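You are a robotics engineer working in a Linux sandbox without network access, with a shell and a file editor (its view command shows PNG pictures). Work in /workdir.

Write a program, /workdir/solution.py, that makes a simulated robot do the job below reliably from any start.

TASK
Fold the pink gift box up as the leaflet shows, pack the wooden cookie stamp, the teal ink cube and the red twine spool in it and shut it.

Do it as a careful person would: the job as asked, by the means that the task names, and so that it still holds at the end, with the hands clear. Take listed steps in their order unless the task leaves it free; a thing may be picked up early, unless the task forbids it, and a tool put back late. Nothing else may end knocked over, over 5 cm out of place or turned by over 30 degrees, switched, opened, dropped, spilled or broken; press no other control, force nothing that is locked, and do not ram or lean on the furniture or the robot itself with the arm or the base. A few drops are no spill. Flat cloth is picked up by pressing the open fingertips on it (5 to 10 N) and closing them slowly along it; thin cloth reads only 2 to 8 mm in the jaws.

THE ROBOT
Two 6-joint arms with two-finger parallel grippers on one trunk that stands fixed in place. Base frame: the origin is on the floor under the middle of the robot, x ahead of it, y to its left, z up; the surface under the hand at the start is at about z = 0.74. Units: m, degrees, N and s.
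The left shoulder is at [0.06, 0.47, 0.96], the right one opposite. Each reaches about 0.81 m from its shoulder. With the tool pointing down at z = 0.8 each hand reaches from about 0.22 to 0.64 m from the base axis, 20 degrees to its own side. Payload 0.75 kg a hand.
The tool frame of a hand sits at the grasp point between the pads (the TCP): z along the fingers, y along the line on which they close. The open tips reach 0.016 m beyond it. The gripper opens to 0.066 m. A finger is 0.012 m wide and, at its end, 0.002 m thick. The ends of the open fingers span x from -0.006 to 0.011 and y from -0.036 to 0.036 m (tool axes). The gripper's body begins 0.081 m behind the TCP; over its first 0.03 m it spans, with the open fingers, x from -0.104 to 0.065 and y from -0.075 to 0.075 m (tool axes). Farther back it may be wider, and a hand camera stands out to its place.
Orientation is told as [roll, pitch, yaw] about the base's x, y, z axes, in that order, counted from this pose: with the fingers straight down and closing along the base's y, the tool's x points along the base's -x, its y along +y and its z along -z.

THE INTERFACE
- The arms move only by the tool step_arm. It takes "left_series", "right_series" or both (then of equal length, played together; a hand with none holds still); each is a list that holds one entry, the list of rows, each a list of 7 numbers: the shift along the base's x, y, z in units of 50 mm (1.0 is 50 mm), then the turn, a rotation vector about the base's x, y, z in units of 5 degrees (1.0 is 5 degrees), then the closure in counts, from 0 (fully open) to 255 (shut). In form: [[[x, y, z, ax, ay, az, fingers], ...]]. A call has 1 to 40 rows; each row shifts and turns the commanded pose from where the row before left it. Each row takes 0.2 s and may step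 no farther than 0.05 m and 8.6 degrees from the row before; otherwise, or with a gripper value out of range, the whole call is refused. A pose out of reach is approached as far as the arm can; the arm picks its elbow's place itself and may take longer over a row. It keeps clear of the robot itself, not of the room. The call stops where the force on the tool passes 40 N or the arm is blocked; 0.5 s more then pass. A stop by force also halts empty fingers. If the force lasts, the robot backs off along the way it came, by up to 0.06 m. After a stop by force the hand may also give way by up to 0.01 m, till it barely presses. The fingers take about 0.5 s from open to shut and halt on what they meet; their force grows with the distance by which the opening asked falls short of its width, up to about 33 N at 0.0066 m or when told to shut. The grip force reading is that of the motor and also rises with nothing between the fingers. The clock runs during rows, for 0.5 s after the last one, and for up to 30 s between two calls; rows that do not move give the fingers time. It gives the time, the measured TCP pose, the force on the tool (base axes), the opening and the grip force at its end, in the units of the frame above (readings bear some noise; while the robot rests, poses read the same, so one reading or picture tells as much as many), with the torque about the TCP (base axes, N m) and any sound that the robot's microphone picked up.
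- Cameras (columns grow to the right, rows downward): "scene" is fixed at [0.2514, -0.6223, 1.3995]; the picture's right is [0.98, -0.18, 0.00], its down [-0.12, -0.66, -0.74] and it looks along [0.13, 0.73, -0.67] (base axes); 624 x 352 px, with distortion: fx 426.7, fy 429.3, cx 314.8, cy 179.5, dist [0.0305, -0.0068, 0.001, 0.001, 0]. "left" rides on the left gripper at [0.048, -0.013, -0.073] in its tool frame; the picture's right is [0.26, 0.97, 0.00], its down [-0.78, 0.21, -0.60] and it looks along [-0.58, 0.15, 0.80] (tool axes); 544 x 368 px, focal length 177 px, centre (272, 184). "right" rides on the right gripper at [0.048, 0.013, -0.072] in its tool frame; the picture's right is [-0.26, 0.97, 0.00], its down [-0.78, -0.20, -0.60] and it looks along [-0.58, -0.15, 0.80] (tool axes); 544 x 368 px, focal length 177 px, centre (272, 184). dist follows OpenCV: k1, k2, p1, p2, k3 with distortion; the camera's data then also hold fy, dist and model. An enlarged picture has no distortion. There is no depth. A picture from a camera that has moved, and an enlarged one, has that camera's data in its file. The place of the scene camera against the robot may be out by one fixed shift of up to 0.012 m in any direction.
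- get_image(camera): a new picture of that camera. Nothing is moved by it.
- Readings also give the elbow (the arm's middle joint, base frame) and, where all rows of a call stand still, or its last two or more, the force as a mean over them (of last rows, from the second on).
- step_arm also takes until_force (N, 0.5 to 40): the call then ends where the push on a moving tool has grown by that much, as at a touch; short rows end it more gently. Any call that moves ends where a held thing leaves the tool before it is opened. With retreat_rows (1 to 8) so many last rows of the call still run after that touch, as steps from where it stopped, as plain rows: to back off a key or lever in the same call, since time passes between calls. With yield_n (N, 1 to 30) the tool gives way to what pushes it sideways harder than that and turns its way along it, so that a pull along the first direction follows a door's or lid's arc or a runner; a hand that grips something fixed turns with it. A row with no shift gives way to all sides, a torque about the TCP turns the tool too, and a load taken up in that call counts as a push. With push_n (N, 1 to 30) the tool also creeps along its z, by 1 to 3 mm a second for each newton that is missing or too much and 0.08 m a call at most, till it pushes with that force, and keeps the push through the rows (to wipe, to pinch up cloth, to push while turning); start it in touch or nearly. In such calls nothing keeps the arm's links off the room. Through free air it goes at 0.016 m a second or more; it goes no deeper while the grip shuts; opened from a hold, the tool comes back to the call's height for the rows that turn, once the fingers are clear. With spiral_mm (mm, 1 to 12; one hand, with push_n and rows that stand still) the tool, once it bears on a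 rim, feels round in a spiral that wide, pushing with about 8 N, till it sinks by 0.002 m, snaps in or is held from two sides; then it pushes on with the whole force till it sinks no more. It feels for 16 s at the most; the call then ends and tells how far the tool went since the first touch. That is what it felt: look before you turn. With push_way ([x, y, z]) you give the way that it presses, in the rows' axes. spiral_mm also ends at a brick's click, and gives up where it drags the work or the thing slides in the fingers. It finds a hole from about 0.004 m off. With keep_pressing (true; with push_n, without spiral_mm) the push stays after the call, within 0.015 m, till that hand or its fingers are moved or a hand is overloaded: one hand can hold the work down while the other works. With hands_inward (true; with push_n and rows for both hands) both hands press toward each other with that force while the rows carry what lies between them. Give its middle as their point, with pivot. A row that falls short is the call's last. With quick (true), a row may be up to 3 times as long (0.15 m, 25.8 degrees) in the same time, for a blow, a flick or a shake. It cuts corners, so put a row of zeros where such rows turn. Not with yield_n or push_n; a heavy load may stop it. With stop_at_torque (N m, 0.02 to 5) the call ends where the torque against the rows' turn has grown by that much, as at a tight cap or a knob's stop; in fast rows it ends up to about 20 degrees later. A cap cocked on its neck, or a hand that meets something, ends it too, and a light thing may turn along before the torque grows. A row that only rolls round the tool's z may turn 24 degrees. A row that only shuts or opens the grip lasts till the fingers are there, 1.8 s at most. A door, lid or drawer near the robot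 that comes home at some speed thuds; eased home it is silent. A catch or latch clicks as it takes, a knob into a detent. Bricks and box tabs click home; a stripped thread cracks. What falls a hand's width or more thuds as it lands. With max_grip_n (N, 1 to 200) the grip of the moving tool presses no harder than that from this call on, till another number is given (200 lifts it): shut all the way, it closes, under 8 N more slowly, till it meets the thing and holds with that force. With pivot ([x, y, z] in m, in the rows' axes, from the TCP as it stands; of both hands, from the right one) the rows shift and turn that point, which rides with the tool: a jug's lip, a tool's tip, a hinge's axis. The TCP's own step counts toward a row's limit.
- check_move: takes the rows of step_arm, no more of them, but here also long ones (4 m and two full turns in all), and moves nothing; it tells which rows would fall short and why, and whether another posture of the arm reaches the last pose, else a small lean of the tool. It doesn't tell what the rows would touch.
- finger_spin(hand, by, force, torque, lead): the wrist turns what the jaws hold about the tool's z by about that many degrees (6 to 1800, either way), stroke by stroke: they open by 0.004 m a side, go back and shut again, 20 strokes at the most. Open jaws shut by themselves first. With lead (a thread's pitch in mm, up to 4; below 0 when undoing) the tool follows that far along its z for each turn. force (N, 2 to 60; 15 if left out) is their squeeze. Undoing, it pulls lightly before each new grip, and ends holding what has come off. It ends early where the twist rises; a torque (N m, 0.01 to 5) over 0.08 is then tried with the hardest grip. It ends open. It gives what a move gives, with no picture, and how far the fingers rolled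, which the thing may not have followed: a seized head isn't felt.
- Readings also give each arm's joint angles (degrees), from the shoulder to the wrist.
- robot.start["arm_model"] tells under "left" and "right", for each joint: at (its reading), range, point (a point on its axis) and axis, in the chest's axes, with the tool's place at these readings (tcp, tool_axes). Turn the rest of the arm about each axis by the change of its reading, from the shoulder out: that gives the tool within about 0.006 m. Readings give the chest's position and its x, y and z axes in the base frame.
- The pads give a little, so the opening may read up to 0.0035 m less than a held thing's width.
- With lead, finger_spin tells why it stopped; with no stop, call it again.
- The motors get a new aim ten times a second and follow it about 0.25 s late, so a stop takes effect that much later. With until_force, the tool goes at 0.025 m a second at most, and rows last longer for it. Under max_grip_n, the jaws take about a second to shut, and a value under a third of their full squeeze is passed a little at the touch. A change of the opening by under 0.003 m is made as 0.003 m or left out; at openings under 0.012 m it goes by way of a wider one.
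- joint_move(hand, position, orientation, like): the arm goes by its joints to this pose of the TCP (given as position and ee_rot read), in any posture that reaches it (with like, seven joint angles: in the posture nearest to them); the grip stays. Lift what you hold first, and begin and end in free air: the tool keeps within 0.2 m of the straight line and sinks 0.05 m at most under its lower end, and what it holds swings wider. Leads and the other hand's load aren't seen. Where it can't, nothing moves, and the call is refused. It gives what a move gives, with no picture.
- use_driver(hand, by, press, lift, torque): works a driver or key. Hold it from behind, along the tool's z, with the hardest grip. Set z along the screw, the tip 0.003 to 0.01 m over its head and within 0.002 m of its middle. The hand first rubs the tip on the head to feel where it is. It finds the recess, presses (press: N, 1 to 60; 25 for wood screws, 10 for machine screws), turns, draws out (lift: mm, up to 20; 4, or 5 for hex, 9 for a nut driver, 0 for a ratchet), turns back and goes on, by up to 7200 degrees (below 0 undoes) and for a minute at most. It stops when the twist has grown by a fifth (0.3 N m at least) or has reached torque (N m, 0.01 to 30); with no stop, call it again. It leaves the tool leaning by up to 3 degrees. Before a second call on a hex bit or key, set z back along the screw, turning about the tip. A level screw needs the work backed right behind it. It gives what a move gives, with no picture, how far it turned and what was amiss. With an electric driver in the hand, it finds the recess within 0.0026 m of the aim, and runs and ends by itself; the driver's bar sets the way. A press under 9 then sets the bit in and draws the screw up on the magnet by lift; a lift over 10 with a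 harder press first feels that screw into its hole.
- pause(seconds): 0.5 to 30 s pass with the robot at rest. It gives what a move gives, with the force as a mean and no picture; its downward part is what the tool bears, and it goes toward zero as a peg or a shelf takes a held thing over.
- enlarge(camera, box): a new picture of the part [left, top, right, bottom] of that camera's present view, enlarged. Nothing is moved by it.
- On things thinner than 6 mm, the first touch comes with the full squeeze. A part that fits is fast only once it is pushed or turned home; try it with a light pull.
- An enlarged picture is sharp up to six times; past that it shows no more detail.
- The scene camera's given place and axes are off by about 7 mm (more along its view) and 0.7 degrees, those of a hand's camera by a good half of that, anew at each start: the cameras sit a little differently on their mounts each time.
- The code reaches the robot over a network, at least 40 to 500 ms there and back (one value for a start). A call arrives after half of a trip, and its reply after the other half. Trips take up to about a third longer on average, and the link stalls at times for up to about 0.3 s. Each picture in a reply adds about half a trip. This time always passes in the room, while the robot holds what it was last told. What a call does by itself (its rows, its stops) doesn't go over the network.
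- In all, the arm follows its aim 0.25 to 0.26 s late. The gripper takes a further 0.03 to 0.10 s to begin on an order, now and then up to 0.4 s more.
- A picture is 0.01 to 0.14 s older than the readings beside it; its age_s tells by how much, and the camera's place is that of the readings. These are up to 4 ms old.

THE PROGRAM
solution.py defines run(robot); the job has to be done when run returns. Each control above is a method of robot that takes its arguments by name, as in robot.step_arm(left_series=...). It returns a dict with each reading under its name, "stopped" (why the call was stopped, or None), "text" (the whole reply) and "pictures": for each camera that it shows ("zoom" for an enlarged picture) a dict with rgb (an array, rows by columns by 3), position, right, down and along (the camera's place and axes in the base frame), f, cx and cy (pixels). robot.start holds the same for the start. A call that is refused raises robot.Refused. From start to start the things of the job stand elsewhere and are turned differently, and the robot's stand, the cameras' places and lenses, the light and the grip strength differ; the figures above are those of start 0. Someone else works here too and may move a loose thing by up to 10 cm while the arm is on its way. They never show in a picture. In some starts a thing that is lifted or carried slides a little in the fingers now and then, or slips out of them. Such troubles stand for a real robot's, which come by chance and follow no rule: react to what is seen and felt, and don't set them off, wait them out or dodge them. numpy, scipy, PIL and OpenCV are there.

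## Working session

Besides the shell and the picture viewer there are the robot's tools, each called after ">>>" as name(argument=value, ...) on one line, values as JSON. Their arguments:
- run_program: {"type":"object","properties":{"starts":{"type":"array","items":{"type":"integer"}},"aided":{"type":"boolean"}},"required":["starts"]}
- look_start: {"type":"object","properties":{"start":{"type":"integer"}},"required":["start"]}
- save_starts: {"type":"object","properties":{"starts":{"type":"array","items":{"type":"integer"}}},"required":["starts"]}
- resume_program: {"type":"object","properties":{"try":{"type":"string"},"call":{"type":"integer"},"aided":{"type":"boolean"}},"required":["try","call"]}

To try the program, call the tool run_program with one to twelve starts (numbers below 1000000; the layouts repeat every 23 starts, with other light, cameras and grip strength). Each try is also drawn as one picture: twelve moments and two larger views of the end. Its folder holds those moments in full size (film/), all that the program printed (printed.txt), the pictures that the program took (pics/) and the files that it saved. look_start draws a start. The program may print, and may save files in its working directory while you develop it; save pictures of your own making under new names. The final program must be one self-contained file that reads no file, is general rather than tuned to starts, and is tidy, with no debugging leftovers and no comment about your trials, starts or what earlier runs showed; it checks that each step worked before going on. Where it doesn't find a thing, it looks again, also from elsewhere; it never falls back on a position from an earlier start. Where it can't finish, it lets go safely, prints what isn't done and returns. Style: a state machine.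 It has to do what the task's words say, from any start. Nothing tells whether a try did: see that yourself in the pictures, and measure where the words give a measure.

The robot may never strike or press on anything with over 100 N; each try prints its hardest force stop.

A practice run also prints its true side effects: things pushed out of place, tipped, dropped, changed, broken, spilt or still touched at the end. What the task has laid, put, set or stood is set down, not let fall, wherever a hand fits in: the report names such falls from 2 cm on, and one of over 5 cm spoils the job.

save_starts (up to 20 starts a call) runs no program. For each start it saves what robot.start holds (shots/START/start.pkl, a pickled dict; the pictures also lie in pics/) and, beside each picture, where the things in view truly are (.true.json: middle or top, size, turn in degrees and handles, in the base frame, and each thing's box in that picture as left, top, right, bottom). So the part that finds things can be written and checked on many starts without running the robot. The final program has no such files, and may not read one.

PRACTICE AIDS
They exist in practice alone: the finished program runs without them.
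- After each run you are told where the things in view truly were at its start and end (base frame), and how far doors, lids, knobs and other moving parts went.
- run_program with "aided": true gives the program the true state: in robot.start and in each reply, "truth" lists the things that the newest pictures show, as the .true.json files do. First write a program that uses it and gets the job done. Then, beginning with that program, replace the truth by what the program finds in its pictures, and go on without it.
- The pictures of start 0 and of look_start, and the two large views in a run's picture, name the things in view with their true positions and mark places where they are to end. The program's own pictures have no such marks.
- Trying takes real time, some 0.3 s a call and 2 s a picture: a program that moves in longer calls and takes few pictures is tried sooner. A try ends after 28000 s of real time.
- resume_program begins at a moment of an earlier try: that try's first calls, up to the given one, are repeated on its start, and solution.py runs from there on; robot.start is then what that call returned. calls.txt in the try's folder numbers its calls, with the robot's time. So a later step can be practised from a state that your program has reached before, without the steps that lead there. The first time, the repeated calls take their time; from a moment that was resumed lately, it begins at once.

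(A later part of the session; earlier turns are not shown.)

```bash
cd /workdir; cat src/f_moves.py
```

```text
def leaning(heading, lean):
    """Direction from the fingertips to the wrist."""
    return turn(Z, heading) @ turn(Y, lean) @ Z


def hand_at(place, point, wrist, closing, finger=0.0):
    """Tip frame for a point (mm) and directions in a frame; finger is that point's offset on the closing line."""
    axes = tool_axes(-np.asarray(wrist, float), np.asarray(closing, float))
    return place @ frame(np.asarray(point, float) * MM, axes) @ frame([0, -finger, 0])


def raised(pose, height):
    return frame(height * Z) @ pose


def pinching(carton, name, along, hand, lean, gap, x, height=0.0):
    """One fingertip stands on the card at a flap's crease, the other lies outward of it."""
    height += 1.5 + 2 * np.sin(np.radians(max(-lean, 0)))
    return Stance(hand_at(carton.crease(name), (x, along, height), leaning(0, lean), hand * X, -hand * gap / 2), gap)


def backed(pose, distance):
    return pose @ frame([0, 0, -distance])


def pinch_courses(carton, name, length, along, roll):
    x = max(length * np.cos(np.radians(carton.angles[name])) - 63.3, -5)
    for hand in (1, -1):
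        steps = [(2, x, 45), (2, x + 3, 25), (2, x + 1, 5), (2, x, 5), (2, x, 0), (-roll / 2, x, 0), (-roll, x, 0)]
        yield [pinching(carton, name, along, hand, lean, OPEN_GAP, x, height) for lean, x, height in steps]


def pinch_up(body, carton, name, length, along, roll):
    """Lift a flap a little: the outer fingertip pinches its edge, and the hand rolls in about the inner one."""
    arm, crease, load = body.left, carton.crease(name), -24 * Z
    course = body.begin(arm, pinch_courses(carton, name, length, along, roll), carton, list(PANELS))
    hand = np.sign(course[0].pose[:3, 1] @ crease[:3, 0])
    body.go({arm: course[1:3]}, 0.08)
    body.go({arm: course[3:4]}, 0.1)
    body.settle(arm)
    body.go({arm: course[4:5]}, 0.02)
    body.press(arm, load)
    body.squeeze(arm, (length - 9) * MM, 6, max_grip_n=6)
    gap = arm.gap
    x = (apply(inverse(crease), arm.pose[:3, 3])[0] - gap / 2) / MM
    rolling = [pinching(carton, name, along, hand, -lean, gap, x).pose for lean in (0, 2, *np.linspace(4, roll, 6))]
    body.move(arm, rolling, 0.05, push=load)
    body.call("pause", seconds=3)
    body.move(arm, rolling[-2:-5:-1], 0.05, push=load / 3)
    body.squeeze(arm, OPEN_GAP, 3)
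    body.move(arm, [raised(arm.target, 0.003), pinching(carton, name, along, hand, 0, OPEN_GAP, x + 4, 45).pose])


def front_stance(carton, tip, lean, skew, hand, gap, push=np.zeros(3)):
    """A hand over the front wall, with its outer fingertip at a point (mm) and a force in the crease's frame."""
    crease = carton.crease("front")
    pose = hand_at(crease, np.add(tip, (0, -26, 0)), turn(Y, lean) @ turn(X, skew) @ Z, hand * slope(-lean), hand * max(gap, CARD) / 2)
    return Stance(pose, gap, crease[:3, :3] @ push)


FRONT_HANDS = list(product((0, 14, -14, 26, -26), (1, -1)))
FRONT_PANELS = ["front", "base", "left front ear", "right front ear"]


def erect_courses(carton):
    """The fingers get around the creased front wall, grip it and turn it past upright."""
    rest = np.radians(carton.angles["front"])
    for hand in FRONT_HANDS:
        def under(x, z):
            return front_stance(carton, (x, 0, z), 45, *hand, 0.03)

        def gripping(angle, gap=0.0, radius=41):
            return front_stance(carton, turn(Y, -angle) @ [radius, 0, -1.5 - gap / 2 / MM], 90 - angle, *hand, gap)

        yield Course(start=[under(85, 50)], near=[under(68, 6)],
                     grip=[under(61 * (np.cos(rest) - np.sin(rest)) + 9, 6), gripping(45)],
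                     turn=[gripping(angle) for angle in np.linspace(56, 115, 6)],
                     back=[gripping(angle) for angle in np.linspace(102, 66, 4)],
                     leave=[gripping(66, 0.03, radius) for radius in (41, 90)])


def over_courses(carton, top, radius=55):
    """One fingertip gets behind the raised front wall and pushes it in; far over, its flat ears give way."""
    rest = min(carton.angles["front"], 82)
    for hand in FRONT_HANDS:
        def pushing(angle, force=0.0, off=0.0):
            lean = np.interp(angle, (90, 160), (8, 19))
            tip = turn(Y, -angle) @ [radius, 0, -1.5]
            if angle < 90 - lean:
                tip = turn(Y, -angle) @ [62.7, 0, -1.5] - (62.7 - radius) * leaning(0, lean)
            return front_stance(carton, tip + off * X, lean, *hand, 0.03 + off * MM, force * slope(angle + 90))

        first = pushing(rest, off=12)
        yield Course(start=[first._replace(pose=raised(first.pose, 0.04))], near=[first],
                     push=[pushing(angle, (angle - rest) / 12) for angle in np.linspace(rest, min(top, 140), 7)],
                     force=[pushing(angle, (angle - 126) / 3) for angle in np.arange(top, 147, -4)[::-1]],
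                     back=[*(pushing(angle) for angle in (145, 125, 105, 88) if angle < top), pushing(85, off=10)],
                     leave=[first._replace(pose=raised(pushing(85, off=12).pose, 0.04))])


def flap_courses(carton, side):
    """The open fingertips come down on a flat side."""
    s = sign_of(side)
    for heading, lean, x, roll in product((90, 70, 50, 110), (30, 20), (0, 14), (90, 270, 60, 240, 120, 300)):
        pose = carton.base @ frame([x * MM, s * 0.182, CARD], hand_axes(s * heading, lean, roll))
        yield [Stance(raised(pose, height), OPEN_GAP) for height in (0.04, 0.006, 0)]


def hold_down(body, carton, side, force=18):
    arm = body.arms[side]
    course = body.travel(arm, flap_courses(carton, side), carton, side_panels_of(side)[:3])
    body.go({arm: course[1:2]}, 0.1)
    body.go({arm: course[2:]}, 0.02)
    body.press(arm, -force * Z)


def hand_axes(heading, lean, roll):
    """Tool axes for a hand that leans toward a heading; at no roll the fingers close in the plane of the lean."""
    return turn(Z, heading) @ turn(Y, lean) @ turn(Z, roll - 90) @ DOWN


FINGER_EDGES = np.array([(*(finger_size(depth) * turn(Z, angle)[:2, 0]), -depth)
                         for depth in range(0, 60, 2) for angle in range(0, 360, 30)]) * MM


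def against(carton, name, point, axes):
    """The shut hand's tip frame over a point (mm) of a flap, with the fingers just touching its outer face."""
    flap = carton.flap(name)
    pose = frame(apply(flap, np.array([*point, 0]) * MM), carton.base[:3, :3] @ axes)
    beyond, height = carton.beside(name, apply(pose, FINGER_EDGES))
    return frame(-flap[:3, 2] * (height[beyond < 0].max() + CARD / 2)) @ pose


def sign_of(side):
    return 1 if side == "left" else -1


def ear_courses(carton, side, end, top=152):
    """The shut fingertips get behind an ear, low down, swing it in (to the ninth stance) and let it come back."""
    name, s = f"{side} {end} ear", sign_of(side)
    point = (45, -15 * np.sign(carton.crease(name)[2, 1]))
    angles = [*np.linspace(carton.angles[name], top, 7), top - 25, top - 55]
    shares = np.clip(np.array(angles) / top, 0, 1)
    states = [carton.bent({name: angle, end: (1 - k) * carton.angles[end] + k * 92}) for angle, k in zip(angles, shares)]
    choices = {"back": ((62, 75), (110, 128, 146), (32, 40, 48), (24, 36)),
               "front": ((110, 140), (72, 90), (8, 20, 32), (30, 42))}[end]
    for h0, h1, l0, l1, roll, twist in product(*choices, (0, 180), (0, 35, -35)):
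        poses = [against(state, name, point, hand_axes(s * (h0 + k * (h1 - h0)), l0 + k * (l1 - l0), roll + twist))
                 for state, k in zip(states, shares)]
        first, last = (frame(-0.012 * states[k].flap(name)[:3, 2]) @ poses[k] for k in (0, -1))
        yield [Stance(pose, 0) for pose in (backed(first, 0.05), first, *poses, backed(last, 0.05))]


def slope(angle):
    """Direction in a crease's frame, so many degrees up from outward."""
    return turn(Y, -angle) @ X


def on_inner(outer, curl, radius, off=1.5):
    """A point (mm, in the outer wall's crease frame) over the inner wall, for two angles of the rolled side."""
    inner = outer + curl
    return 63.1 * slope(outer) + 6.6 * slope(outer + curl / 2) + radius * slope(inner) + off * slope(inner - 90)


def side_stance(carton, side, tip, lean, gap, finger, hand, twist=0):
    """A hand that leans outward over a side, its lower (-1) or upper (1) fingertip at a point."""
    crease, s = carton.crease(side + " outer"), sign_of(side)
    return Stance(hand_at(crease, tip + [0, 14 * s, 0], turn(X, -8 * s) @ leaning(0, lean),
                          hand * turn(Z, twist) @ slope(-lean), -hand * finger * gap / 2), gap)


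def curl_courses(carton, side, lean=45, overlap=22):
    """The lower finger slips under a side's raised edge (third stance), then curls the side up and inward."""
    def lifting(outer, curl):
        if outer + curl < 90 - lean:
            return on_inner(outer, curl, 61) - overlap * leaning(0, lean)
        return on_inner(outer, curl, 61 - overlap, 2.5)

    shapes = [(12, 6), (22, 13), (32, 21), (45, 31), (60, 42), (76, 53), (90, 66)]
    tips = np.array([(152, 0, 60), (144, 0, 18), *(lifting(*shape) for shape in shapes)])
    for hand in (1, -1):
        yield [side_stance(carton, side, tip, lean, OPEN_GAP, -1, hand) for tip in tips]


def roll_courses(carton, side, radius=42, depth=32):
    """The upper fingertip folds the inner wall over while the lower one keeps the outer wall hard against the ears,
    which would else get in the way. Then the first rises a little as they close, so that the tabs slide over the
    floor to their slots, and a twist about the ridge drives them in."""
    outer, curl = carton.angles[side + " outer"], min(carton.angles[side + " top"] + carton.angles[side + " inner"], 110)
    for first_lean, twist, hand in product((30, 22), (0, 7, -7), (1, -1)):
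        def pushing(outer, curl, off=3):
            return side_stance(carton, side, on_inner(outer, curl, radius, off), first_lean, OPEN_GAP, 1, hand, twist)

        def pinching(tip, lean):
            gap = max((-0.5 - tip[0]) / np.cos(np.radians(lean)), ([-3, 0, 64] - tip) @ slope(-lean))
            return side_stance(carton, side, tip, lean, gap * MM, 1, hand, twist)

        def seating(lean):
            sine, cosine = np.sin(np.radians(-lean)), np.cos(np.radians(lean))
            gap = (9.5 + depth * sine) / cosine
            tip = np.array([-8, 0, 63.1 - depth * cosine - gap * sine])
            return side_stance(carton, side, tip, lean, gap * MM, 1, hand, twist)

        first, folded = pushing(outer, curl, 22), on_inner(90, 145, radius)
        yield Course(
            start=[first._replace(pose=backed(first.pose, 0.05))], near=[first],
            push=[pushing(*shape) for shape in np.linspace((outer, curl), (90, 85), 6)],
            fold=[pinching(on_inner(90, curl, radius), lean) for curl, lean in np.linspace((100, first_lean), (145, -12), 6)],
            close=[pinching(np.array([x, 0, z]), lean) for x, z, lean in np.linspace((*folded[::2], -12), (-10, 33, -4), 5)],
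            seat=[seating(lean) for lean in (-2, -7, -12, -17)])


def wing_courses(carton, place, top=144):
    """The left hand grips the lifted wing, slides the blank to a place by it, and there raises the back wall."""
    rest = carton.angles["back"] * (carton.angles["back"] > 12)
    wing = carton.bent({"left wing": carton.angles["left wing"] - 20 if rest else 0}).flap("left wing")

    def swung(angle, straighten=0, place=place):
        keys = (0, 45, 70, 105, 135)
        lid, bend = np.interp(angle, keys, (0, 0, 0, 0, -3)), np.interp(angle, keys, (45, 30, 19, 6, 0))
        return Carton(place, {"back": angle, "lid": lid, "left wing": -straighten if straighten else bend})

    resting = Carton(place, {"back": 78, "left wing": -3})
    for skew, hand in product((-18, -9, 0), (1, -1)):
        def under(x, z):
            return Stance(hand_at(wing, (x, -12, z), leaning(1.1 * skew, 45), hand * leaning(1.1 * skew, -45),
                                  -hand * 0.025), 0.05)

        def holding(state, out=0.0, gap=0.0):
            pose = hand_at(state.flap("left wing"), (36, -12, 0), turn(Z, skew) @ X, hand * Z)
            return Stance(backed(pose, out), gap)

        stops = [holding(swung(rest, place=stop)) for stop in np.linspace(carton.place, place, 5)]
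        yield Course(
            start=[under(80, 50)], near=[under(64, 3)], grip=[under(44, 2), stops[0]], slide=stops[1:],
            swing=[holding(swung(angle)) for angle in np.linspace(rest + 9, top, 15)],
            back=[holding(swung(*shape)) for shape in ((130, 4), (115, 10), (100, 16), (85, 20))],
            rest=[holding(resting)], leave=[holding(resting, out, 0.04) for out in (0, 0.04)])


WING_PANELS = ["left wing", "lid", "tuck", "back"]


def grip_wing(body, carton, place):
    """Gives the course for raising the back wall at a place, if the fingers have got hold of the wing."""
    arm = body.left
    course = approach(body, arm, wing_courses(carton, place), carton, WING_PANELS, 4)
    body.go({arm: course.grip}, 0.04, max_grip_n=30)
    body.squeeze(arm, 0, 5)
    if arm.gap > 0.0012:
        return course
    body.go({arm: course.grip[:1] + course.near + course.start}, 0.06)


def raise_back_wall(body, course, place):
    arm = body.left
    body.go({arm: course.slide}, 0.06, keep=True)
    blank = Carton(place)
    blank.coming = [blank.bent({"back": angle}) for angle in range(70, 151, 10)]
    hold_down(body, blank, "right")
    body.go({arm: course.swing}, 0.06, keep=True)
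    body.call("pause", seconds=5)
    body.go({arm: course.back}, 0.06)
    body.call("pause", seconds=2)
    body.go({arm: course.rest}, 0.06)
    body.squeeze(arm, 0.04, 3)
    body.go({arm: course.leave}, 0.1)
    body.press(body.right, 0 * Z, 2)
    body.move(body.right, [raised(body.right.target, height) for height in (0.003, 0.06)])


def erect_front_wall(body, carton):
    arm = body.left
    course = approach(body, arm, erect_courses(carton), carton, FRONT_PANELS)
    body.go({arm: course.grip}, 0.04, max_grip_n=200)
    body.squeeze(arm, 0, 4)
    body.go({arm: course.turn}, 0.04)
    body.call("pause", seconds=3)
    body.go({arm: course.back}, 0.04)
    body.go({arm: course.leave}, 0.08)


def push_front_wall(body, carton, top):
    """Push the front wall in to an angle, and let it spring back."""
    arm = body.left
    course = approach(body, arm, over_courses(carton, top), carton, FRONT_PANELS)
    body.go({arm: course.push}, 0.04)
    for stance in course.force:
        body.go({arm: [stance]}, 0.02)
        body.call("pause", seconds=2)
        if np.linalg.norm(arm.force) > 28:
            break
    body.call("pause", seconds=5)
    body.go({arm: course.back + course.leave}, 0.06)


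def drag_courses(carton, places):
    """The upright fingertips come down on the flat left side (third stance) and take the box through some places."""
    for heading in (0, 180):
        poses = [hand_at(lying(*place), (0, 138, 3), Z, turn(Z, heading) @ X) for place in (carton.place, *places)]
        yield [Stance(pose, OPEN_GAP) for pose in (raised(poses[0], 0.04), raised(poses[0], 0.006), *poses)]
< truncated lines 304-317 >
...ew.pose, share), OPEN_GAP, push) for share in (0.05, 1)]
    body.go({arm: stances}, 0.05)
    body.press(arm, -force * Z)
    body.move(arm, [raised(arm.target, 0.003), raised(arm.target, 0.04)])


def push_ear(body, arm, carton, side, end, top=156):
    course = body.travel(arm, ear_courses(carton, side, end, top), carton, [f"{side} {end} ear"])
    body.go({arm: course[1:2]}, 0.08)
    body.settle(arm)
    body.go({arm: course[2:9]}, 0.04)
    body.call("pause", seconds=4)
    body.go({arm: course[9:]}, 0.04)


def lid_courses(carton, side, height):
    """The fingers reach over a wing, one on each face, as far as the lid."""
    s = sign_of(side)
    for pitch, hand in product((10, 22), (1, -1)):
        pose = hand_at(carton.flap("lid"), (height, s * 55, 0), turn(Z, -s * pitch) @ Y * s, hand * Z)
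        yield [Stance(backed(pose, 0.1), 0.05), Stance(pose, 0.05)]


def carry_courses(carton, places):
    """The fingers come down over the tuck, grip the lid, draw it upright and slide the box through some places."""
    stops = [carton.place]
    for place in places:
        stops += list(np.linspace(stops[-1], place, int(abs(place[2] - stops[-1][2]) / 0.4) + 2)[1:])
    leant = apply(inverse(carton.base) @ carton.flap("lid"), [0.12, 0, 0])[0] / MM
    for lean, hand in product((0, 22, 45, -22), (1, -1)):
        def holding(place, x, z, gap=0.0, out=0.0):
            pose = hand_at(lying(*place), (x, 1.2 * lean, z), leaning(90, lean), hand * X)
            return Stance(backed(pose, out), gap)

        yield Course(start=[holding(stops[0], leant, 153, OPEN_GAP, 0.1)], down=[holding(stops[0], leant, 153, OPEN_GAP)],
                     upright=[holding(stops[0], 68, 153, 0.012)],
                     carry=[*(holding(stop, 70, 156) for stop in stops), holding(stops[-1], 70, 153)],
                     leave=[holding(stops[-1], leant, 153, OPEN_GAP, out) for out in (0, 0.1)])


def carry(body, carton, places):
    arm = body.left
    course = body.begin(arm, carry_courses(carton, places), carton, ["lid", "tuck", "left wing", "right wing"], 2)
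    body.go({arm: course.down}, 0.08)
    body.go({arm: course.upright}, 0.04)
    body.settle(arm)
    body.squeeze(arm, 0, 6, max_grip_n=30)
    body.go({arm: course.carry}, 0.06, keep=True)
    body.squeeze(arm, 0.012, 3)
    body.go({arm: course.leave}, 0.1)


class Hold:
    """A hand that grips a panel of the box and keeps it down."""

    def __init__(self, body, arm, carton, panel):
        self.body, self.arm, self.carton, self.panel = body, arm, carton, panel
        self.grasp = inverse(carton.panel(panel)) @ arm.target

    def pose(self, carton):
        return carton.panel(self.panel) @ self.grasp

    def take(self, poses, force=0, speed=0.05):
        self.body.move(self.arm, poses, speed, gap=0, push=-force * Z)

    def shift(self, old, new, force):
        """Slide the box over the table from one place to another, and bear down on it again."""
        grasp = inverse(lying(*old)) @ self.arm.target
        self.body.press(self.arm, -1 * Z)
        self.take([lying(*place) @ grasp for place in np.linspace(old, new, 5)[1:]], 1)
        self.body.press(self.arm, -force * Z)

    def let_go(self, way):
        self.body.press(self.arm, 0 * Z)
        self.body.squeeze(self.arm, 0.04, 3)
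        self.body.move(self.arm, [backed(self.arm.target, way)])


def grip_lid(body, carton, side, force, height=48):
    """The right hand grips the lid from one side and bears down along it."""
    arm = body.right
    course = body.begin(arm, lid_courses(carton, side, height), carton, ["lid", side + " wing"])
    body.go({arm: course[1:]}, 0.06)
    body.settle(arm)
    body.squeeze(arm, 0, 7, max_grip_n=30)
    body.press(arm, -force * carton.flap("back")[:3, 0])
    return Hold(body, arm, carton, "lid")


def pull_upright(hold, carton, aim):
    """Draw the upright lid to where the back wall has an angle, while the load keeps the base from sliding."""
    hold.take([hold.pose(carton.bent({"back": aim, "lid": 90 - aim}))], 12, 0.015)


def side_panels_of(side):
    return [f"{side} {name}" for name in ("outer", "top", "inner", "front ear", "back ear")]


def curl_side(body, hold, carton, side):
    """The holding hand tips the box so that a side's edge rises; the left hand gets under it and curls it up."""
    arm, s = body.left, sign_of(side)
    course = body.travel(arm, curl_courses(carton, side), carton, side_panels_of(side))
    level, pivot = hold.arm.target, carton.base @ frame([0, -s * 0.0933, 0])
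    hold.take([pivot @ frame(axes=turn(X, s * 10)) @ inverse(pivot) @ level], 0, 0.03)
    try:
        body.go({arm: course[1:2]}, 0.06)
        body.settle(arm)
        body.go({arm: course[2:3]}, 0.04)
    finally:
        hold.take([level], 12, 0.03)
    body.go({arm: course[3:]}, 0.04)
    body.call("pause", seconds=4)
    body.go({arm: course[5:-1][::-1]}, 0.05)
    body.move(arm, [frame(carton.base[:3, 1] * s * 0.04 + 0.03 * Z) @ arm.target])


def roll_side(body, carton, side):
    """Fold a side's inner wall over the ears and pinch it till its tabs click."""
    arm, clicks = body.left, body.clicks
    course = body.travel(arm, roll_courses(carton, side), carton, side_panels_of(side))
    body.go({arm: course.near}, 0.06)
    body.settle(arm)
    body.go({arm: course.push + course.fold}, 0.04, max_grip_n=200)
    body.call("pause", seconds=3)
    for force in (8, 12, 16, 16, 20, 20):
        body.go({arm: course.close}, 0.015)
        body.go({arm: [course.seat[0]._replace(gap=0)]}, 0.02)
        body.press(arm, -force * Z)
        body.go({arm: [stance._replace(gap=0, push=-force * Z) for stance in course.seat[1:]]}, 0.02)
        body.call("pause", seconds=2)
        body.press(arm, -3 * Z)
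        body.squeeze(arm, 0.034, 3)
        if body.clicks >= clicks + 2:
            break
    body.move(arm, [course.seat[0].pose, backed(course.seat[0].pose, 0.08)], 0.08)


def rounding(angle, radius, off=0.0):
    """Where (mm, in a crease's frame) a fingertip pushes a flap of the lid, which gives way a little."""
    return turn(Y, -angle) @ [radius, 0, -2.5 - off] + [0, 0, 4 * np.sin(np.radians(max(angle, 0)))]


def round_courses(carton, name, skews, closing, radius=42):
    """One fingertip gets behind a flap of the lid and takes it round, while the other stays behind the lid."""
    crease, rest = carton.crease(name), carton.angles[name]
    for skew, hand in product(skews, (1, -1)):
        def leading(angle, off=0.0, behind=7):
            tip = rounding(angle, radius, off)
            gap = max(tip[2] + behind, 0) * MM
            return Stance(hand_at(crease, tip, turn(Z, skew) @ X, hand * Z, hand * gap / 2), gap)

        first, last = leading(rest, 16), leading(0.45 * closing[-1], 0, 14)
        yield Course(
            start=[first._replace(pose=backed(first.pose, 0.05))], near=[first],
            push=[leading(angle) for angle in np.linspace(rest, 90, 7)],
            close=[leading(angle, 0, 2) for angle in closing],
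            release=[*(leading(angle, 0, 3) for angle in closing[-2::-1]), leading(90, 0, 8), last],
            leave=[last._replace(pose=backed(last.pose, 0.06))])


def approach(body, arm, courses, carton, touched, still=None):
    """Bring a hand exactly to the near stance of the best of some courses, and give that course."""
    course = body.begin(arm, courses, carton, touched, still)
    body.go({arm: course.near}, 0.08)
    body.settle(arm)
    return course


def bend_tuck(body, carton):
    """Crease the tuck no further than leaves it spring to press on the front wall."""
    arm = body.left
    course = approach(body, arm, round_courses(carton, "tuck", (0, 25, -25), (105, 120)), carton, ["tuck", "lid"], 10)
    body.follow(arm, [course.push[k] for k in (1, 1, 2, 2, 2, 3, 3, 4, 5, 6)] + course.close, 0.04, max_grip_n=200)
    body.call("pause", seconds=4)
    body.go({arm: course.release + course.leave}, 0.06)


def flatten_wing(body, arm, carton, side):
    """Pinch a wing flat on the lid, from behind the lid's plane on, and keep hold; gives the course for letting go."""
    name, skews = side + " wing", -sign_of(side) * np.array([0, 15, 30, 45])
    carton = carton.bent({name: min(carton.angles[name], -2)})
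    courses = round_courses(carton, name, skews, (105, 120, 135, 150, 165, 178))
    course = approach(body, arm, courses, carton, [name, "lid"], 10)
    body.go({arm: course.push + course.close}, 0.04, max_grip_n=200)
    body.squeeze(arm, 0, 4)
    return course


def shut_courses(carton):
    """One fingertip takes the tuck round till the wings stop it; at a lid that stands ajar, both squeeze it round.
    The fingers grip the corner between lid and tuck and swing it down till the tuck is in; then the one on the lid
    presses it home."""
    rest = carton.angles["lid"]
    ajar, top = rest > 30, min(rest, 42)
    radius = 24 if ajar else 38
    for steep, sideways, hand in product((38, 46), (0, 20, -20), (1, -1)):
        def leaned(place, tip, steep, offset):
            wrist = turn(slope(90 - steep), sideways) @ slope(-steep)
            return hand_at(place, tip, wrist, hand * slope(90 - steep), hand * offset)

        def leading(angle, off=0.0):
            tip = rounding(angle, radius, off)
            gap = np.clip((tip[2] + 9) * MM / np.cos(np.radians(steep)), 0, OPEN_GAP)
            return Stance(leaned(carton.crease("tuck"), tip, steep, gap / 2), gap)

        corner = turn(Y, -115) @ [radius, 0, -1.5]
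        width = (corner[2] + 1.5) / np.cos(np.radians(steep))
        spot = [115, 0, 0] + corner - width * slope(90 - steep)

        def cornering(lid, steep=steep, gap=0.0, force=0.0):
            back = np.interp(lid, (top, 70), (carton.angles["back"], 90))
            pose = leaned(carton.bent({"back": back, "lid": lid}).flap("lid"), spot, steep, -(gap or width * MM) / 2)
            return Stance(pose, gap, -force * Z)

        last, gripping = cornering(90, 90, OPEN_GAP), (top, steep, width * MM + 0.003)
        if ajar:
            first = cornering(rest - 2, 56, OPEN_GAP)
            push = [cornering(*shape) for shape in np.linspace((rest, 56, 0.05), gripping, 5)]
        else:
            first = leading(carton.angles["tuck"], 14)
            push = [*(leading(angle) for angle in np.linspace(carton.angles["tuck"], 100, 4)[1:]), cornering(*gripping)]
        yield Course(
            start=[first._replace(pose=backed(first.pose, 0.05))], near=[first], push=push,
            swing=[cornering(lid, force=4) for lid in np.linspace(top, 70, 7)],
            press=[cornering(71, steep + 18, width * MM + 0.008), cornering(74, steep + 34, OPEN_GAP),
                   cornering(80, 87, OPEN_GAP), last],
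            leave=[last._replace(pose=raised(last.pose, 0.06))])


def grip_corner(body, carton):
    """The left hand takes the corner between lid and tuck; gives the course for shutting."""
    arm = body.left
    course = approach(body, arm, shut_courses(carton), carton, ["lid", "tuck"], 5)
    body.follow(arm, course.push, 0.04, 1.5)
    body.squeeze(arm, 0, 6, max_grip_n=10)
    return course


def swing_lid_shut(body, course):
    arm = body.left
    for stance in course.swing[::2] + course.press:
        body.go({arm: [stance]}, 0.04)
    for force in (12, 18, 24, 28):
        height = arm.pose[2, 3]
        body.press(arm, -force * Z)
        body.call("pause", seconds=3)
        if force > 12 and height - arm.pose[2, 3] < 0.001:
            break
    body.press(arm, -3 * Z)
    body.go({arm: course.leave}, 0.05)


def steps_between(old, new):
    """Frames that lead from one to another in steps too short for anything to pass through the box unnoticed."""
    distance, angle = apart(old, new)
    count = int(max(distance / 0.025, angle / 10)) + 1
    return [blend(old, new, (k + 1) / count) for k in range(count)]


def transfer_course(item, grasp, places, height):
    """The stances that take an item, in a grasp, through some frames of its top; it is carried at a height."""
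    def holding(place, gap=item.width * MM, out=0.0):
        return Stance(backed(place @ grasp, out), gap)

    source, goal, loose = places[0], places[-1], (item.width + 9) * MM
    way = [raised(place, TABLE + ITEM_HEIGHT + height - place[2, 3]) for place in places]
    way[1:] = [place for old, new in zip(way, way[1:]) for place in steps_between(old, new)]
    return Course(start=[holding(source, OPEN_GAP, 0.07)], near=[holding(source, OPEN_GAP, 0.02)],
                  grip=[holding(source, OPEN_GAP)], carry=[holding(place) for place in way],
                  lower=[holding(raised(goal, 0.012))], place=[holding(raised(goal, -0.001))],
                  leave=[holding(goal, loose), holding(raised(goal, 0.03), loose), holding(way[-2], loose)])


def grasp_at(heading, lean, hand):
    """Tip frame, in that of an item's top, with the fingers level on two sides of it."""
    return frame([0, 0, -0.011], hand_axes(heading, lean, 90 * hand))


def headings(item):
    return range(0, 360, 90 if item.width == item.size else 30)


def fetch_courses(item, source, relays):
    """The right hand brings an item to one of some relays: spots on the table, each with a turn of the item."""
    for relay, heading, lean, hand in product(relays, headings(item), (0, 15, 28, 40), (1, -1)):
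        yield transfer_course(item, grasp_at(heading, lean, hand), [source, relayed(source, *relay)], 0.036)


def relayed(source, spot, spin):
    return frame([*spot, TABLE + ITEM_HEIGHT], turn(Z, spin) @ source[:3, :3])


def stow_courses(item, source, carton):
    """The left hand sets an item on its spot in the box, leaning toward the front and clear of the lid."""
    side = np.sign(apply(inverse(carton.base), source[:3, 3])[1])
    for heading, hand, wide, more in product(headings(item), (1, -1), (100, 150), (0, 7)):
        def at(x, y):
            return carton.base @ frame([x * MM, y * MM, CARD + ITEM_HEIGHT], turn(Z, 180 - heading))

        places = [source, at(item.spot[0] - 50, side * wide), at(item.spot[0] - 15, item.spot[1]), at(*item.spot)]
        yield transfer_course(item, grasp_at(heading, item.lean + more, hand), places, 0.078)


def transfer(body, arm, item, course):
    """Tells whether the item was in the fingers up to its goal."""
    def holds():
        return abs(arm.gap / MM - item.width) < 7

    body.go({arm: course.near}, 0.08)
    body.settle(arm)
    body.go({arm: course.grip}, 0.04)
    body.squeeze(arm, 0, 6, max_grip_n=25)
    if holds():
        body.move(arm, [stance.pose for stance in course.carry + course.lower], 0.09)
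    if not holds():
        body.squeeze(arm, (item.width + 12) * MM, 3)
        body.move(arm, [raised(arm.target, TABLE + 0.1 - arm.target[2, 3])])
        return False
    body.settle(arm)
    body.move(arm, [course.place[0].pose], 0.03)
    body.squeeze(arm, course.leave[0].gap, 4)
    body.go({arm: course.leave}, 0.08)
    return True
```

```bash
cd /workdir; cat src/d_vision.py; cat dev/build.sh; cat dev/faults.py
```

```text
class View:
    """A picture with its camera; a hand's view keeps the arm's reading for later correction."""

    def __init__(self, picture, arm=None):
        self.rgb = picture["rgb"].astype(np.float32)
        self.focal = np.array([picture["f"], picture.get("fy", picture["f"])])
        self.centre = np.array([picture["cx"], picture["cy"]]) - 0.5
        self.dist = picture.get("dist", np.zeros(5))
        axes = np.column_stack([picture["right"], picture["down"], picture["along"]])
        self.pose = frame(picture["position"], Rotation.from_matrix(axes).as_matrix())
        self.arm = arm
        if arm:
            self.q = arm.q.copy()
            self.seat = inverse(arm.chain.forward(self.q)) @ self.pose
            self.pose = self.corrected(arm.offset, arm.mount)
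        self.white = self.table_colour()
        self.colour = cv2.GaussianBlur(self.rgb, (0, 0), 0.6) / self.white
        red, green, blue = self.colour.transpose(2, 0, 1)
        pink = (red + 0.8 * blue - 1.8 * green - 0.045 * np.maximum(1 - red, 0)) / (red + green + blue + 0.1) / 0.115
        glare = (self.rgb[..., 0] > 249) & (self.rgb[..., 1] < 243)
        self.pink = np.clip(np.where(glare, np.maximum(pink, (blue - 1.02 * green) / 0.075), pink), -0.15, 1)
        dark = cv2.morphologyEx((self.colour.max(-1) < 0.36).astype(np.uint8), cv2.MORPH_OPEN, np.ones((5, 5)))
        self.blind = cv2.dilate(cv2.morphologyEx(dark, cv2.MORPH_CLOSE, np.ones((11, 11))), np.ones((7, 7)))
        self.evidence = np.where(self.blind, 0, self.pink - 0.45)

    def table_colour(self):
        pixels = self.rgb[::4, ::4].reshape(-1, 3) + 1
        red, green, blue = pixels.T
        pale = (green > 90) & (red < 1.18 * green) & (red > 0.95 * green) & (blue > 0.76 * green) & (red < 252)
        return np.median(pixels[pale], 0) if pale.sum() > 200 else np.array([195, 184, 166], np.float32)

    def corrected(self, offset, mount):
        seat = frame(self.seat[:3, 3] + mount[:3], rotation(mount[3:]) @ self.seat[:3, :3])
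        return self.arm.chain.forward(self.q + offset) @ seat

    def riding(self, tip):
        """The camera's frame when its hand's fingertips are elsewhere."""
        return tip @ inverse(self.arm.chain.forward(self.q + self.arm.offset)) @ self.pose

    def project(self, points, pose=None):
        """Pixels of points in the base frame."""
        pose = self.pose if pose is None else pose
        local = (points - pose[:3, 3]) @ pose[:3, :3]
        flat = local[..., :2] / np.maximum(local[..., 2:], 1e-3)
        r2 = np.minimum((flat ** 2).sum(-1, keepdims=True), 2.0)
        return self.centre + self.focal * flat * (1 + self.dist[0] * r2 + self.dist[1] * r2 ** 2)

    def sample(self, image, pixels, outside=0.0):
        return map_coordinates(image, [pixels[..., 1], pixels[..., 0]], np.float32, order=1, cval=outside)

    def shows(self, pixels):
        return self.sample(self.blind, pixels, 1) < 0.5


def units(vectors):
    return vectors / (np.linalg.norm(vectors, axis=-1, keepdims=True) + 1e-12)


def dots(a, b):
    return (a * b).sum(-1)


def first_hits(carton, eye, points):
    """How far beyond each point the line of sight through it first meets the box."""
    shares = np.full(len(points), np.inf)
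    for name, (normals, distances) in BORDERS.items():
        back = inverse(carton.panel(name))
        start, way = apply(back, eye), (points - eye) @ back[:3, :3].T
        share = -start[2] / (way[:, 2] + 1e-12)
        inside = ((start[:2] + share[:, None] * way[:, :2]) @ normals.T - distances).max(1) < 0
        shares = np.where(inside & (share > 0), np.minimum(share, shares), shares)
    return (shares - 1) * np.linalg.norm(points - eye, axis=1)


class Rims:
    """The borders at which a view should show the box's pink ending: against the room, or at the pale cut edge."""

    def __init__(self, view, carton, pose=None, names=PANELS, anywhere=False):
        self.view, pose = view, view.pose if pose is None else pose
        eye, chosen = pose[:3, 3], np.isin(RIM_PANELS, [list(PANELS).index(name) for name in names])
        self.panels, self.local, cut = RIM_PANELS[chosen], RIM_POINTS[chosen], RIM_CUT[chosen]
        axes = np.array([carton.panel(name)[:3, :3] for name in PANELS])[self.panels]
        points, normals, faces = self.points(carton), dots(axes, RIM_NORMALS[chosen, None]), axes[..., 2]
        sight, tangents = units(eye - points), cross(faces, normals)
        across = units(cross(sight, tangents))
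        across *= np.sign(dots(across, normals))[:, None]
        shift = np.where(cut[:, None], np.sign(dots(faces, sight))[:, None] * faces, across) * CARD / 2
        points = points + shift
        depth = (points - eye) @ pose[:3, 2]
        pixel = depth[:, None] / view.focal[0]
        strip = cut * (dots(normals, sight) > 0) * np.abs(dots(faces, across)) * CARD
        rays = np.concatenate([points, points - 2 * pixel * across, points + (2.5 * pixel + strip[:, None]) * across])
        here, inside, outside = first_hits(carton, eye, rays).reshape(3, -1)
        pixels = view.project(points, pose)
        along = view.project(points + 1e-4 * tangents, pose) - pixels
        out = units(along[:, ::-1] * [1, -1])
        out *= np.sign(dots(view.project(points + 1e-4 * across, pose) - pixels, out))[:, None]
        good = (depth > 0.03) & (here > -0.004) & np.isfinite(inside) & (anywhere | view.shows(pixels))
        good &= (np.isinf(outside) | (strip > 1.3 * pixel[:, 0])) & (cut | (np.abs(dots(faces, sight)) > 0.1))
        self.local = self.local + dots(axes.transpose(0, 2, 1), shift[:, None])
        self.pixels, self.out, self.across = pixels, out, across
        self.keep(good)

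    def keep(self, chosen):
        for name in ("panels", "local", "pixels", "out", "across"):
            setattr(self, name, getattr(self, name)[chosen])

    def points(self, carton):
        frames = np.array([carton.panel(name) for name in PANELS])[self.panels]
        return dots(frames[:, :3, :3], self.local[:, None]) + frames[:, :3, 3]

    def drops(self, reach):
        """Pixel offsets across the borders, and how much the pink falls off at each."""
        steps = np.arange(-reach - 2.5, reach + 2.6, 0.5)
        line = self.pixels[:, None] + self.out[:, None] * steps[:, None]
        pink = self.view.sample(self.view.pink, line)
        return steps[3:-3], (pink[:, :-6] - pink[:, 6:]) * self.view.shows(line[:, 3:-3])

    def support(self, reach=1.5):
        """For each point, from 0 to 1, how well the picture bears it out."""
        steps, drops = self.drops(reach)
        return np.clip(drops[:, np.abs(steps) <= reach].max(1) / 0.4, 0, 1)

    def snap(self, reach):
        """Move the pixels to the borders that the picture shows nearby, and drop those without one."""
        steps, drops = self.drops(reach)
        rows = np.arange(len(drops))[:, None]
        best = 2 + (np.minimum(drops, 0.6) * np.exp(-(steps / (2 * reach)) ** 2))[:, 2:-2].argmax(1)
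        near = np.clip(best[:, None] + np.arange(-4, 5), 0, len(steps) - 1)
        peak = drops[rows, near].max(1)
        weights = np.maximum(drops[rows, near] - 0.4 * peak[:, None], 1e-6)
        self.pixels = self.pixels + self.out * (dots(weights, steps[near]) / weights.sum(1))[:, None]
        self.keep(peak > 0.25)
        return self

    def misses(self, carton, pose):
        return dots(self.view.project(self.points(carton), pose) - self.pixels, self.out)


def robust_fit(residuals, start, spread, scale, rounds=6, prior=None):
    """Gauss-Newton with outlier weights and a prior of the given spread."""
    x = np.array(start, float)
    prior = x.copy() if prior is None else prior
    for _ in range(rounds):
        miss = residuals(x)
        jac = np.column_stack([(residuals(x + 1e-5 * e) - miss) / 1e-5 for e in np.eye(len(x))])
        weight = 1 / (1 + (miss / scale) ** 2) / scale ** 2
        normal = jac.T @ (jac * weight[:, None]) + np.diag(1 / spread ** 2)
        x -= np.linalg.solve(normal, jac.T @ (weight * miss) + (x - prior) / spread ** 2)
    return x


def drifted(pose, drift):
    return frame(pose[:3, 3] + drift[:3], rotation(drift[3:]) @ pose[:3, :3])


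def lock_on(view, carton):
    """The borders of the flat blank in one view, found by letting its camera drift toward them."""
    drift = np.zeros(6)
    carton = sweep([view], sweep([view], carton, PANELS, 0.06, 12, 0.012), PANELS, 0.015, 4.5, 0.005)
    for reach in (14, 7, 3):
        rims = Rims(view, carton, drifted(view.pose, drift)).snap(reach)
        if len(rims.pixels) < 25:
            return None
        drift = robust_fit(lambda x: rims.misses(carton, drifted(view.pose, x)), drift,
                           np.r_[[0.004] * 3, [0.03] * 3], max(0.5, reach / 4), 4, np.zeros(6))
    return rims if np.median(np.abs(rims.misses(carton, drifted(view.pose, drift)))) < 0.5 else None


def calibrate(arms, found, place):
    """Fit joint offsets, camera mounts and the blank's place to its borders in many views; gives place and misfit."""
    slot = {arm: 3 + 13 * k for k, arm in enumerate(arms)}
    x = np.concatenate([place] + [np.r_[arm.offset, arm.mount, 0] for arm in arms])
    prior = np.r_[place, np.zeros(13 * len(arms))]
    per_arm = np.r_[np.radians([0.5, 0.5, 0.5, 2, 2, 2]), [0.004] * 3, np.radians([0.4] * 3), 0.5]
    spread = np.concatenate([[0.05, 0.05, 0.2]] + [per_arm] * len(arms))

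    def misses(x):
        blank, own = Carton(x[:3]), {arm: x[first:] for arm, first in slot.items()}
        return np.concatenate([rims.misses(blank, rims.view.corrected(*own[rims.view.arm][:12].reshape(2, 6)))
                               + own[rims.view.arm][12] for rims in found])

    for scale in (8, 2, 0.8):
        x = robust_fit(misses, x, spread, scale, 3, prior)
    for arm, first in slot.items():
        offset, arm.mount = x[first:first + 12].reshape(2, 6)
        arm.aim, arm.offset = arm.aim + offset - arm.offset, offset
    return x[:3], np.median(np.abs(misses(x)))


def sweep(views, carton, names, span, spin, step):
    """The place, within a span (m) and a spin (degrees), at which the pink in some views suits the box best."""
    shifts, yaws = np.arange(-span, span + 1e-6, step), np.arange(-spin, spin + 1e-6, 300 * step)
    grid = np.array(list(product(shifts, shifts, [0])))
    scores = np.zeros((len(yaws), len(grid)))
    for view in views:
        rims = Rims(view, carton, names=names, anywhere=True)
        rims.keep(slice(None, None, 3))
        points = rims.points(carton) - carton.base[:3, 3]
        for k, yaw in enumerate(yaws):
            for s in (1, -1):
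                probes = (points - s * 0.7 * step * rims.across) @ turn(Z, yaw).T + carton.base[:3, 3]
                scores[k] += s * view.sample(view.evidence, view.project(probes + grid[:, None])).sum(1)
    k, best = np.unravel_index(scores.argmax(), scores.shape)
    return Carton(carton.place + [*grid[best, :2], np.radians(yaws[k])], carton.angles)


def silhouette(view, carton):
    mask = np.zeros(view.pink.shape, np.uint8)
    for name, panel in PANELS.items():
        corners = apply(carton.panel(name), np.c_[panel[3], np.zeros(len(panel[3]))] * MM)
        if ((corners - view.pose[:3, 3]) @ view.pose[:3, 2]).min() > 0.01:
            cv2.fillConvexPoly(mask, np.round(view.project(corners) * 4).astype(np.int32), 1, shift=2)
    return mask


def scan(views, carton, name, angles):
    """The box with one crease at that of some angles which the views bear out best, by its borders and its area."""
    def score(angle):
        bent = carton.bent({name: angle})
        return sum((Rims(view, bent, names=carton.shown).support(2) - 0.45).sum()
                   + (silhouette(view, bent) * view.evidence).sum() / 40 for view in views)

    expected = carton.angles[name]
    return carton.bent({name: max(angles, key=lambda angle: score(angle) - abs(angle - expected) / 15)})


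def refine(views, carton, names, reaches):
    """Fit the place and the angles of the named panels to their borders; each camera may be a little off."""
    free = [name for name in names if name != "base"]
    prior = np.r_[carton.place, [carton.angles[name] for name in free], np.zeros(3 * len(views))]
    spread = np.r_[0.004, 0.004, 0.03, [PLAY.get(name.split()[-1], 1.5) for name in free], [0.0002] * 3 * len(views)]

    def state(x):
        poses = [frame(drift) @ view.pose for view, drift in zip(views, x[3 + len(free):].reshape(-1, 3))]
        return Carton(x[:3], carton.angles | dict(zip(free, x[3:]))), poses

    def misses(x):
        box, poses = state(x)
        return np.concatenate([rims.misses(box, pose) for rims, pose in zip(found, poses)])

    x = prior
    for reach in reaches:
        box, poses = state(x)
        found = [Rims(view, box, pose, names).snap(reach) for view, pose in zip(views, poses)]
        x = robust_fit(misses, x, spread, max(0.7, reach / 3), 3, prior)
    return state(x)[0]


PLAY = {"outer": 1.0, "top": 0.3, "inner": 0.3, "lid": 1.5, "back": 3, "front": 2.5, "wing": 4, "tuck": 1.0}


def agreement(views, carton, names, reach=2):
    """The share of the named panels' borders that the views bear out, and how many points they could show."""
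    support = np.concatenate([Rims(view, carton, names=names).support(reach) for view in views])
    return support.sum() / max(len(support), 1), len(support)


def unexplained(views, carton):
    """The share of the pink around the box that its silhouette does not cover."""
    inside = outside = 1
    for view in views:
        pink, mask = (view.evidence > 0.15).astype(np.uint8), silhouette(view, carton)
        patches = cv2.connectedComponents(cv2.erode(pink, np.ones((3, 3))))[1]
        joined = np.isin(patches, patches[mask > 0]) & (patches > 0)
        inside, outside = inside + joined.sum(), outside + (joined > cv2.dilate(mask, np.ones((7, 7)))).sum()
    return outside / inside


def track(views, carton, doubts):
    """Find the box again: first its place, by the panels that are sure, then each doubtful crease within its range.
    Gives how well the views bear it out, and the box."""
    unsure = [kin for name in doubts for kin in family(name)]
    sure, found = [name for name in carton.shown if name not in unsure], []
    for search, enough in ((None, 0.7), ((0.13, 45, 0.013), 0.3), ((0.21, 180, 0.015), 0)):
        box = sweep(views, carton, sure, *search) if search else carton
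        fits = [refine(views, sweep(views, box, sure, 0.016, 6, 0.004), sure, (8, 5, 3)), refine(views, box, sure, (4, 3))]
        box = max(fits, key=lambda fit: agreement(views, fit, sure, 1)[0] - unexplained(views, fit))
        for name in list(doubts) * min(len(doubts), 2):
            box = scan(views, box, name, np.arange(doubts[name][0], doubts[name][1] + 1, 5))
        box = refine(views, box, box.shown, (5, 3, 2))
        found.append((agreement(views, box, box.shown)[0] - 2 * unexplained(views, box), box))
        if max(share for share, _ in found) > enough:
            break
    return max(found, key=lambda pair: pair[0])


def vagueness(lens, pose, carton, names):
    """How poorly a camera at this pose would tell the box's place and the angles of the named creases."""
    rims = Rims(lens, carton, pose, carton.shown)
    changes = [carton.moved(carton.place + step) for step in np.diag([MM, MM, 0.008])]
    changes += [carton.bent({name: carton.angles[name] + 2}) for name in names]
    jac = np.column_stack([rims.misses(change, pose) for change in changes])
    return np.trace(np.linalg.inv(jac.T @ jac + 0.1 * np.eye(len(changes))))
#!/bin/bash
cd /workdir; python3 - <<'P'
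import glob,re
s='\n\n'.join(open(f).read().strip('\n')+'\n' for f in sorted(glob.glob('src/[a-x]_*.py')))
open('solution.py','w').write(s)
P
python3 -m py_compile solution.py && wc -l solution.py
"""Practice only: mishaps made by hand, to exercise the recovery paths."""
import dv
from dv import *
def once(name,f,nth=1):
    old=getattr(dv,name); n=[0]
    def g(*a,**k):
        n[0]+=1
        if n[0]==nth: print('fault:',name); return f(old,*a,**k)
        return old(*a,**k)
    setattr(dv,name,g)
def tuck():
    def f(old,body,course):
        course.swing=[s._replace(gap=OPEN_GAP) for s in course.swing]; course.press=[s._replace(gap=OPEN_GAP) for s in course.press]
        body.squeeze(body.left,OPEN_GAP,5); old(body,course)
    once('swing_lid_shut',f)
def wing(k):
    def f(old,body,course,place):
        arm=body.left; body.go({arm:course.slide[:4 if k else 2]},.06)
        if k:
            blank=Carton(place); blank.coming=[blank.bent({"back":a}) for a in range(70,151,10)]; hold_down(body,blank,'right'); body.go({arm:course.swing[:k]},.06)
        body.squeeze(arm,.03,3); body.move(arm,[backed(arm.target,.04)]); body.squeeze(arm,0,3); raise Trouble('the fingers have lost their hold')
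    once('raise_back_wall',f)
def drop(nth,share):
    def f(old,body,arm,item,course):
        move=body.move
        def m(a,poses,*r,**k):
            del body.move; j=int(len(poses)*share); move(a,poses[:j],*r,**k); body.squeeze(a,OPEN_GAP,3); body.squeeze(a,0,4); move(a,poses[j:],*r,**k)
        body.move=m
        return old(body,arm,item,course)
    once('transfer',f,nth)
def hold(name,nth=1):
    def f(old,body,*a,**k):
        arm=body.right; p=arm.target; body.press(arm,0*Z); body.squeeze(arm,.03,3); body.move(arm,[backed(p,.1)]); body.squeeze(arm,0,4); return old(body,*a,**k)
    once(name,f,nth)
def lost_carry(nth):
    def f(old,body,carton,places):
        old(body,carton,[carton.place+.55*(places[-1]-carton.place)]); raise Trouble('the fingers have lost their hold')
    once('carry',f,nth)
```

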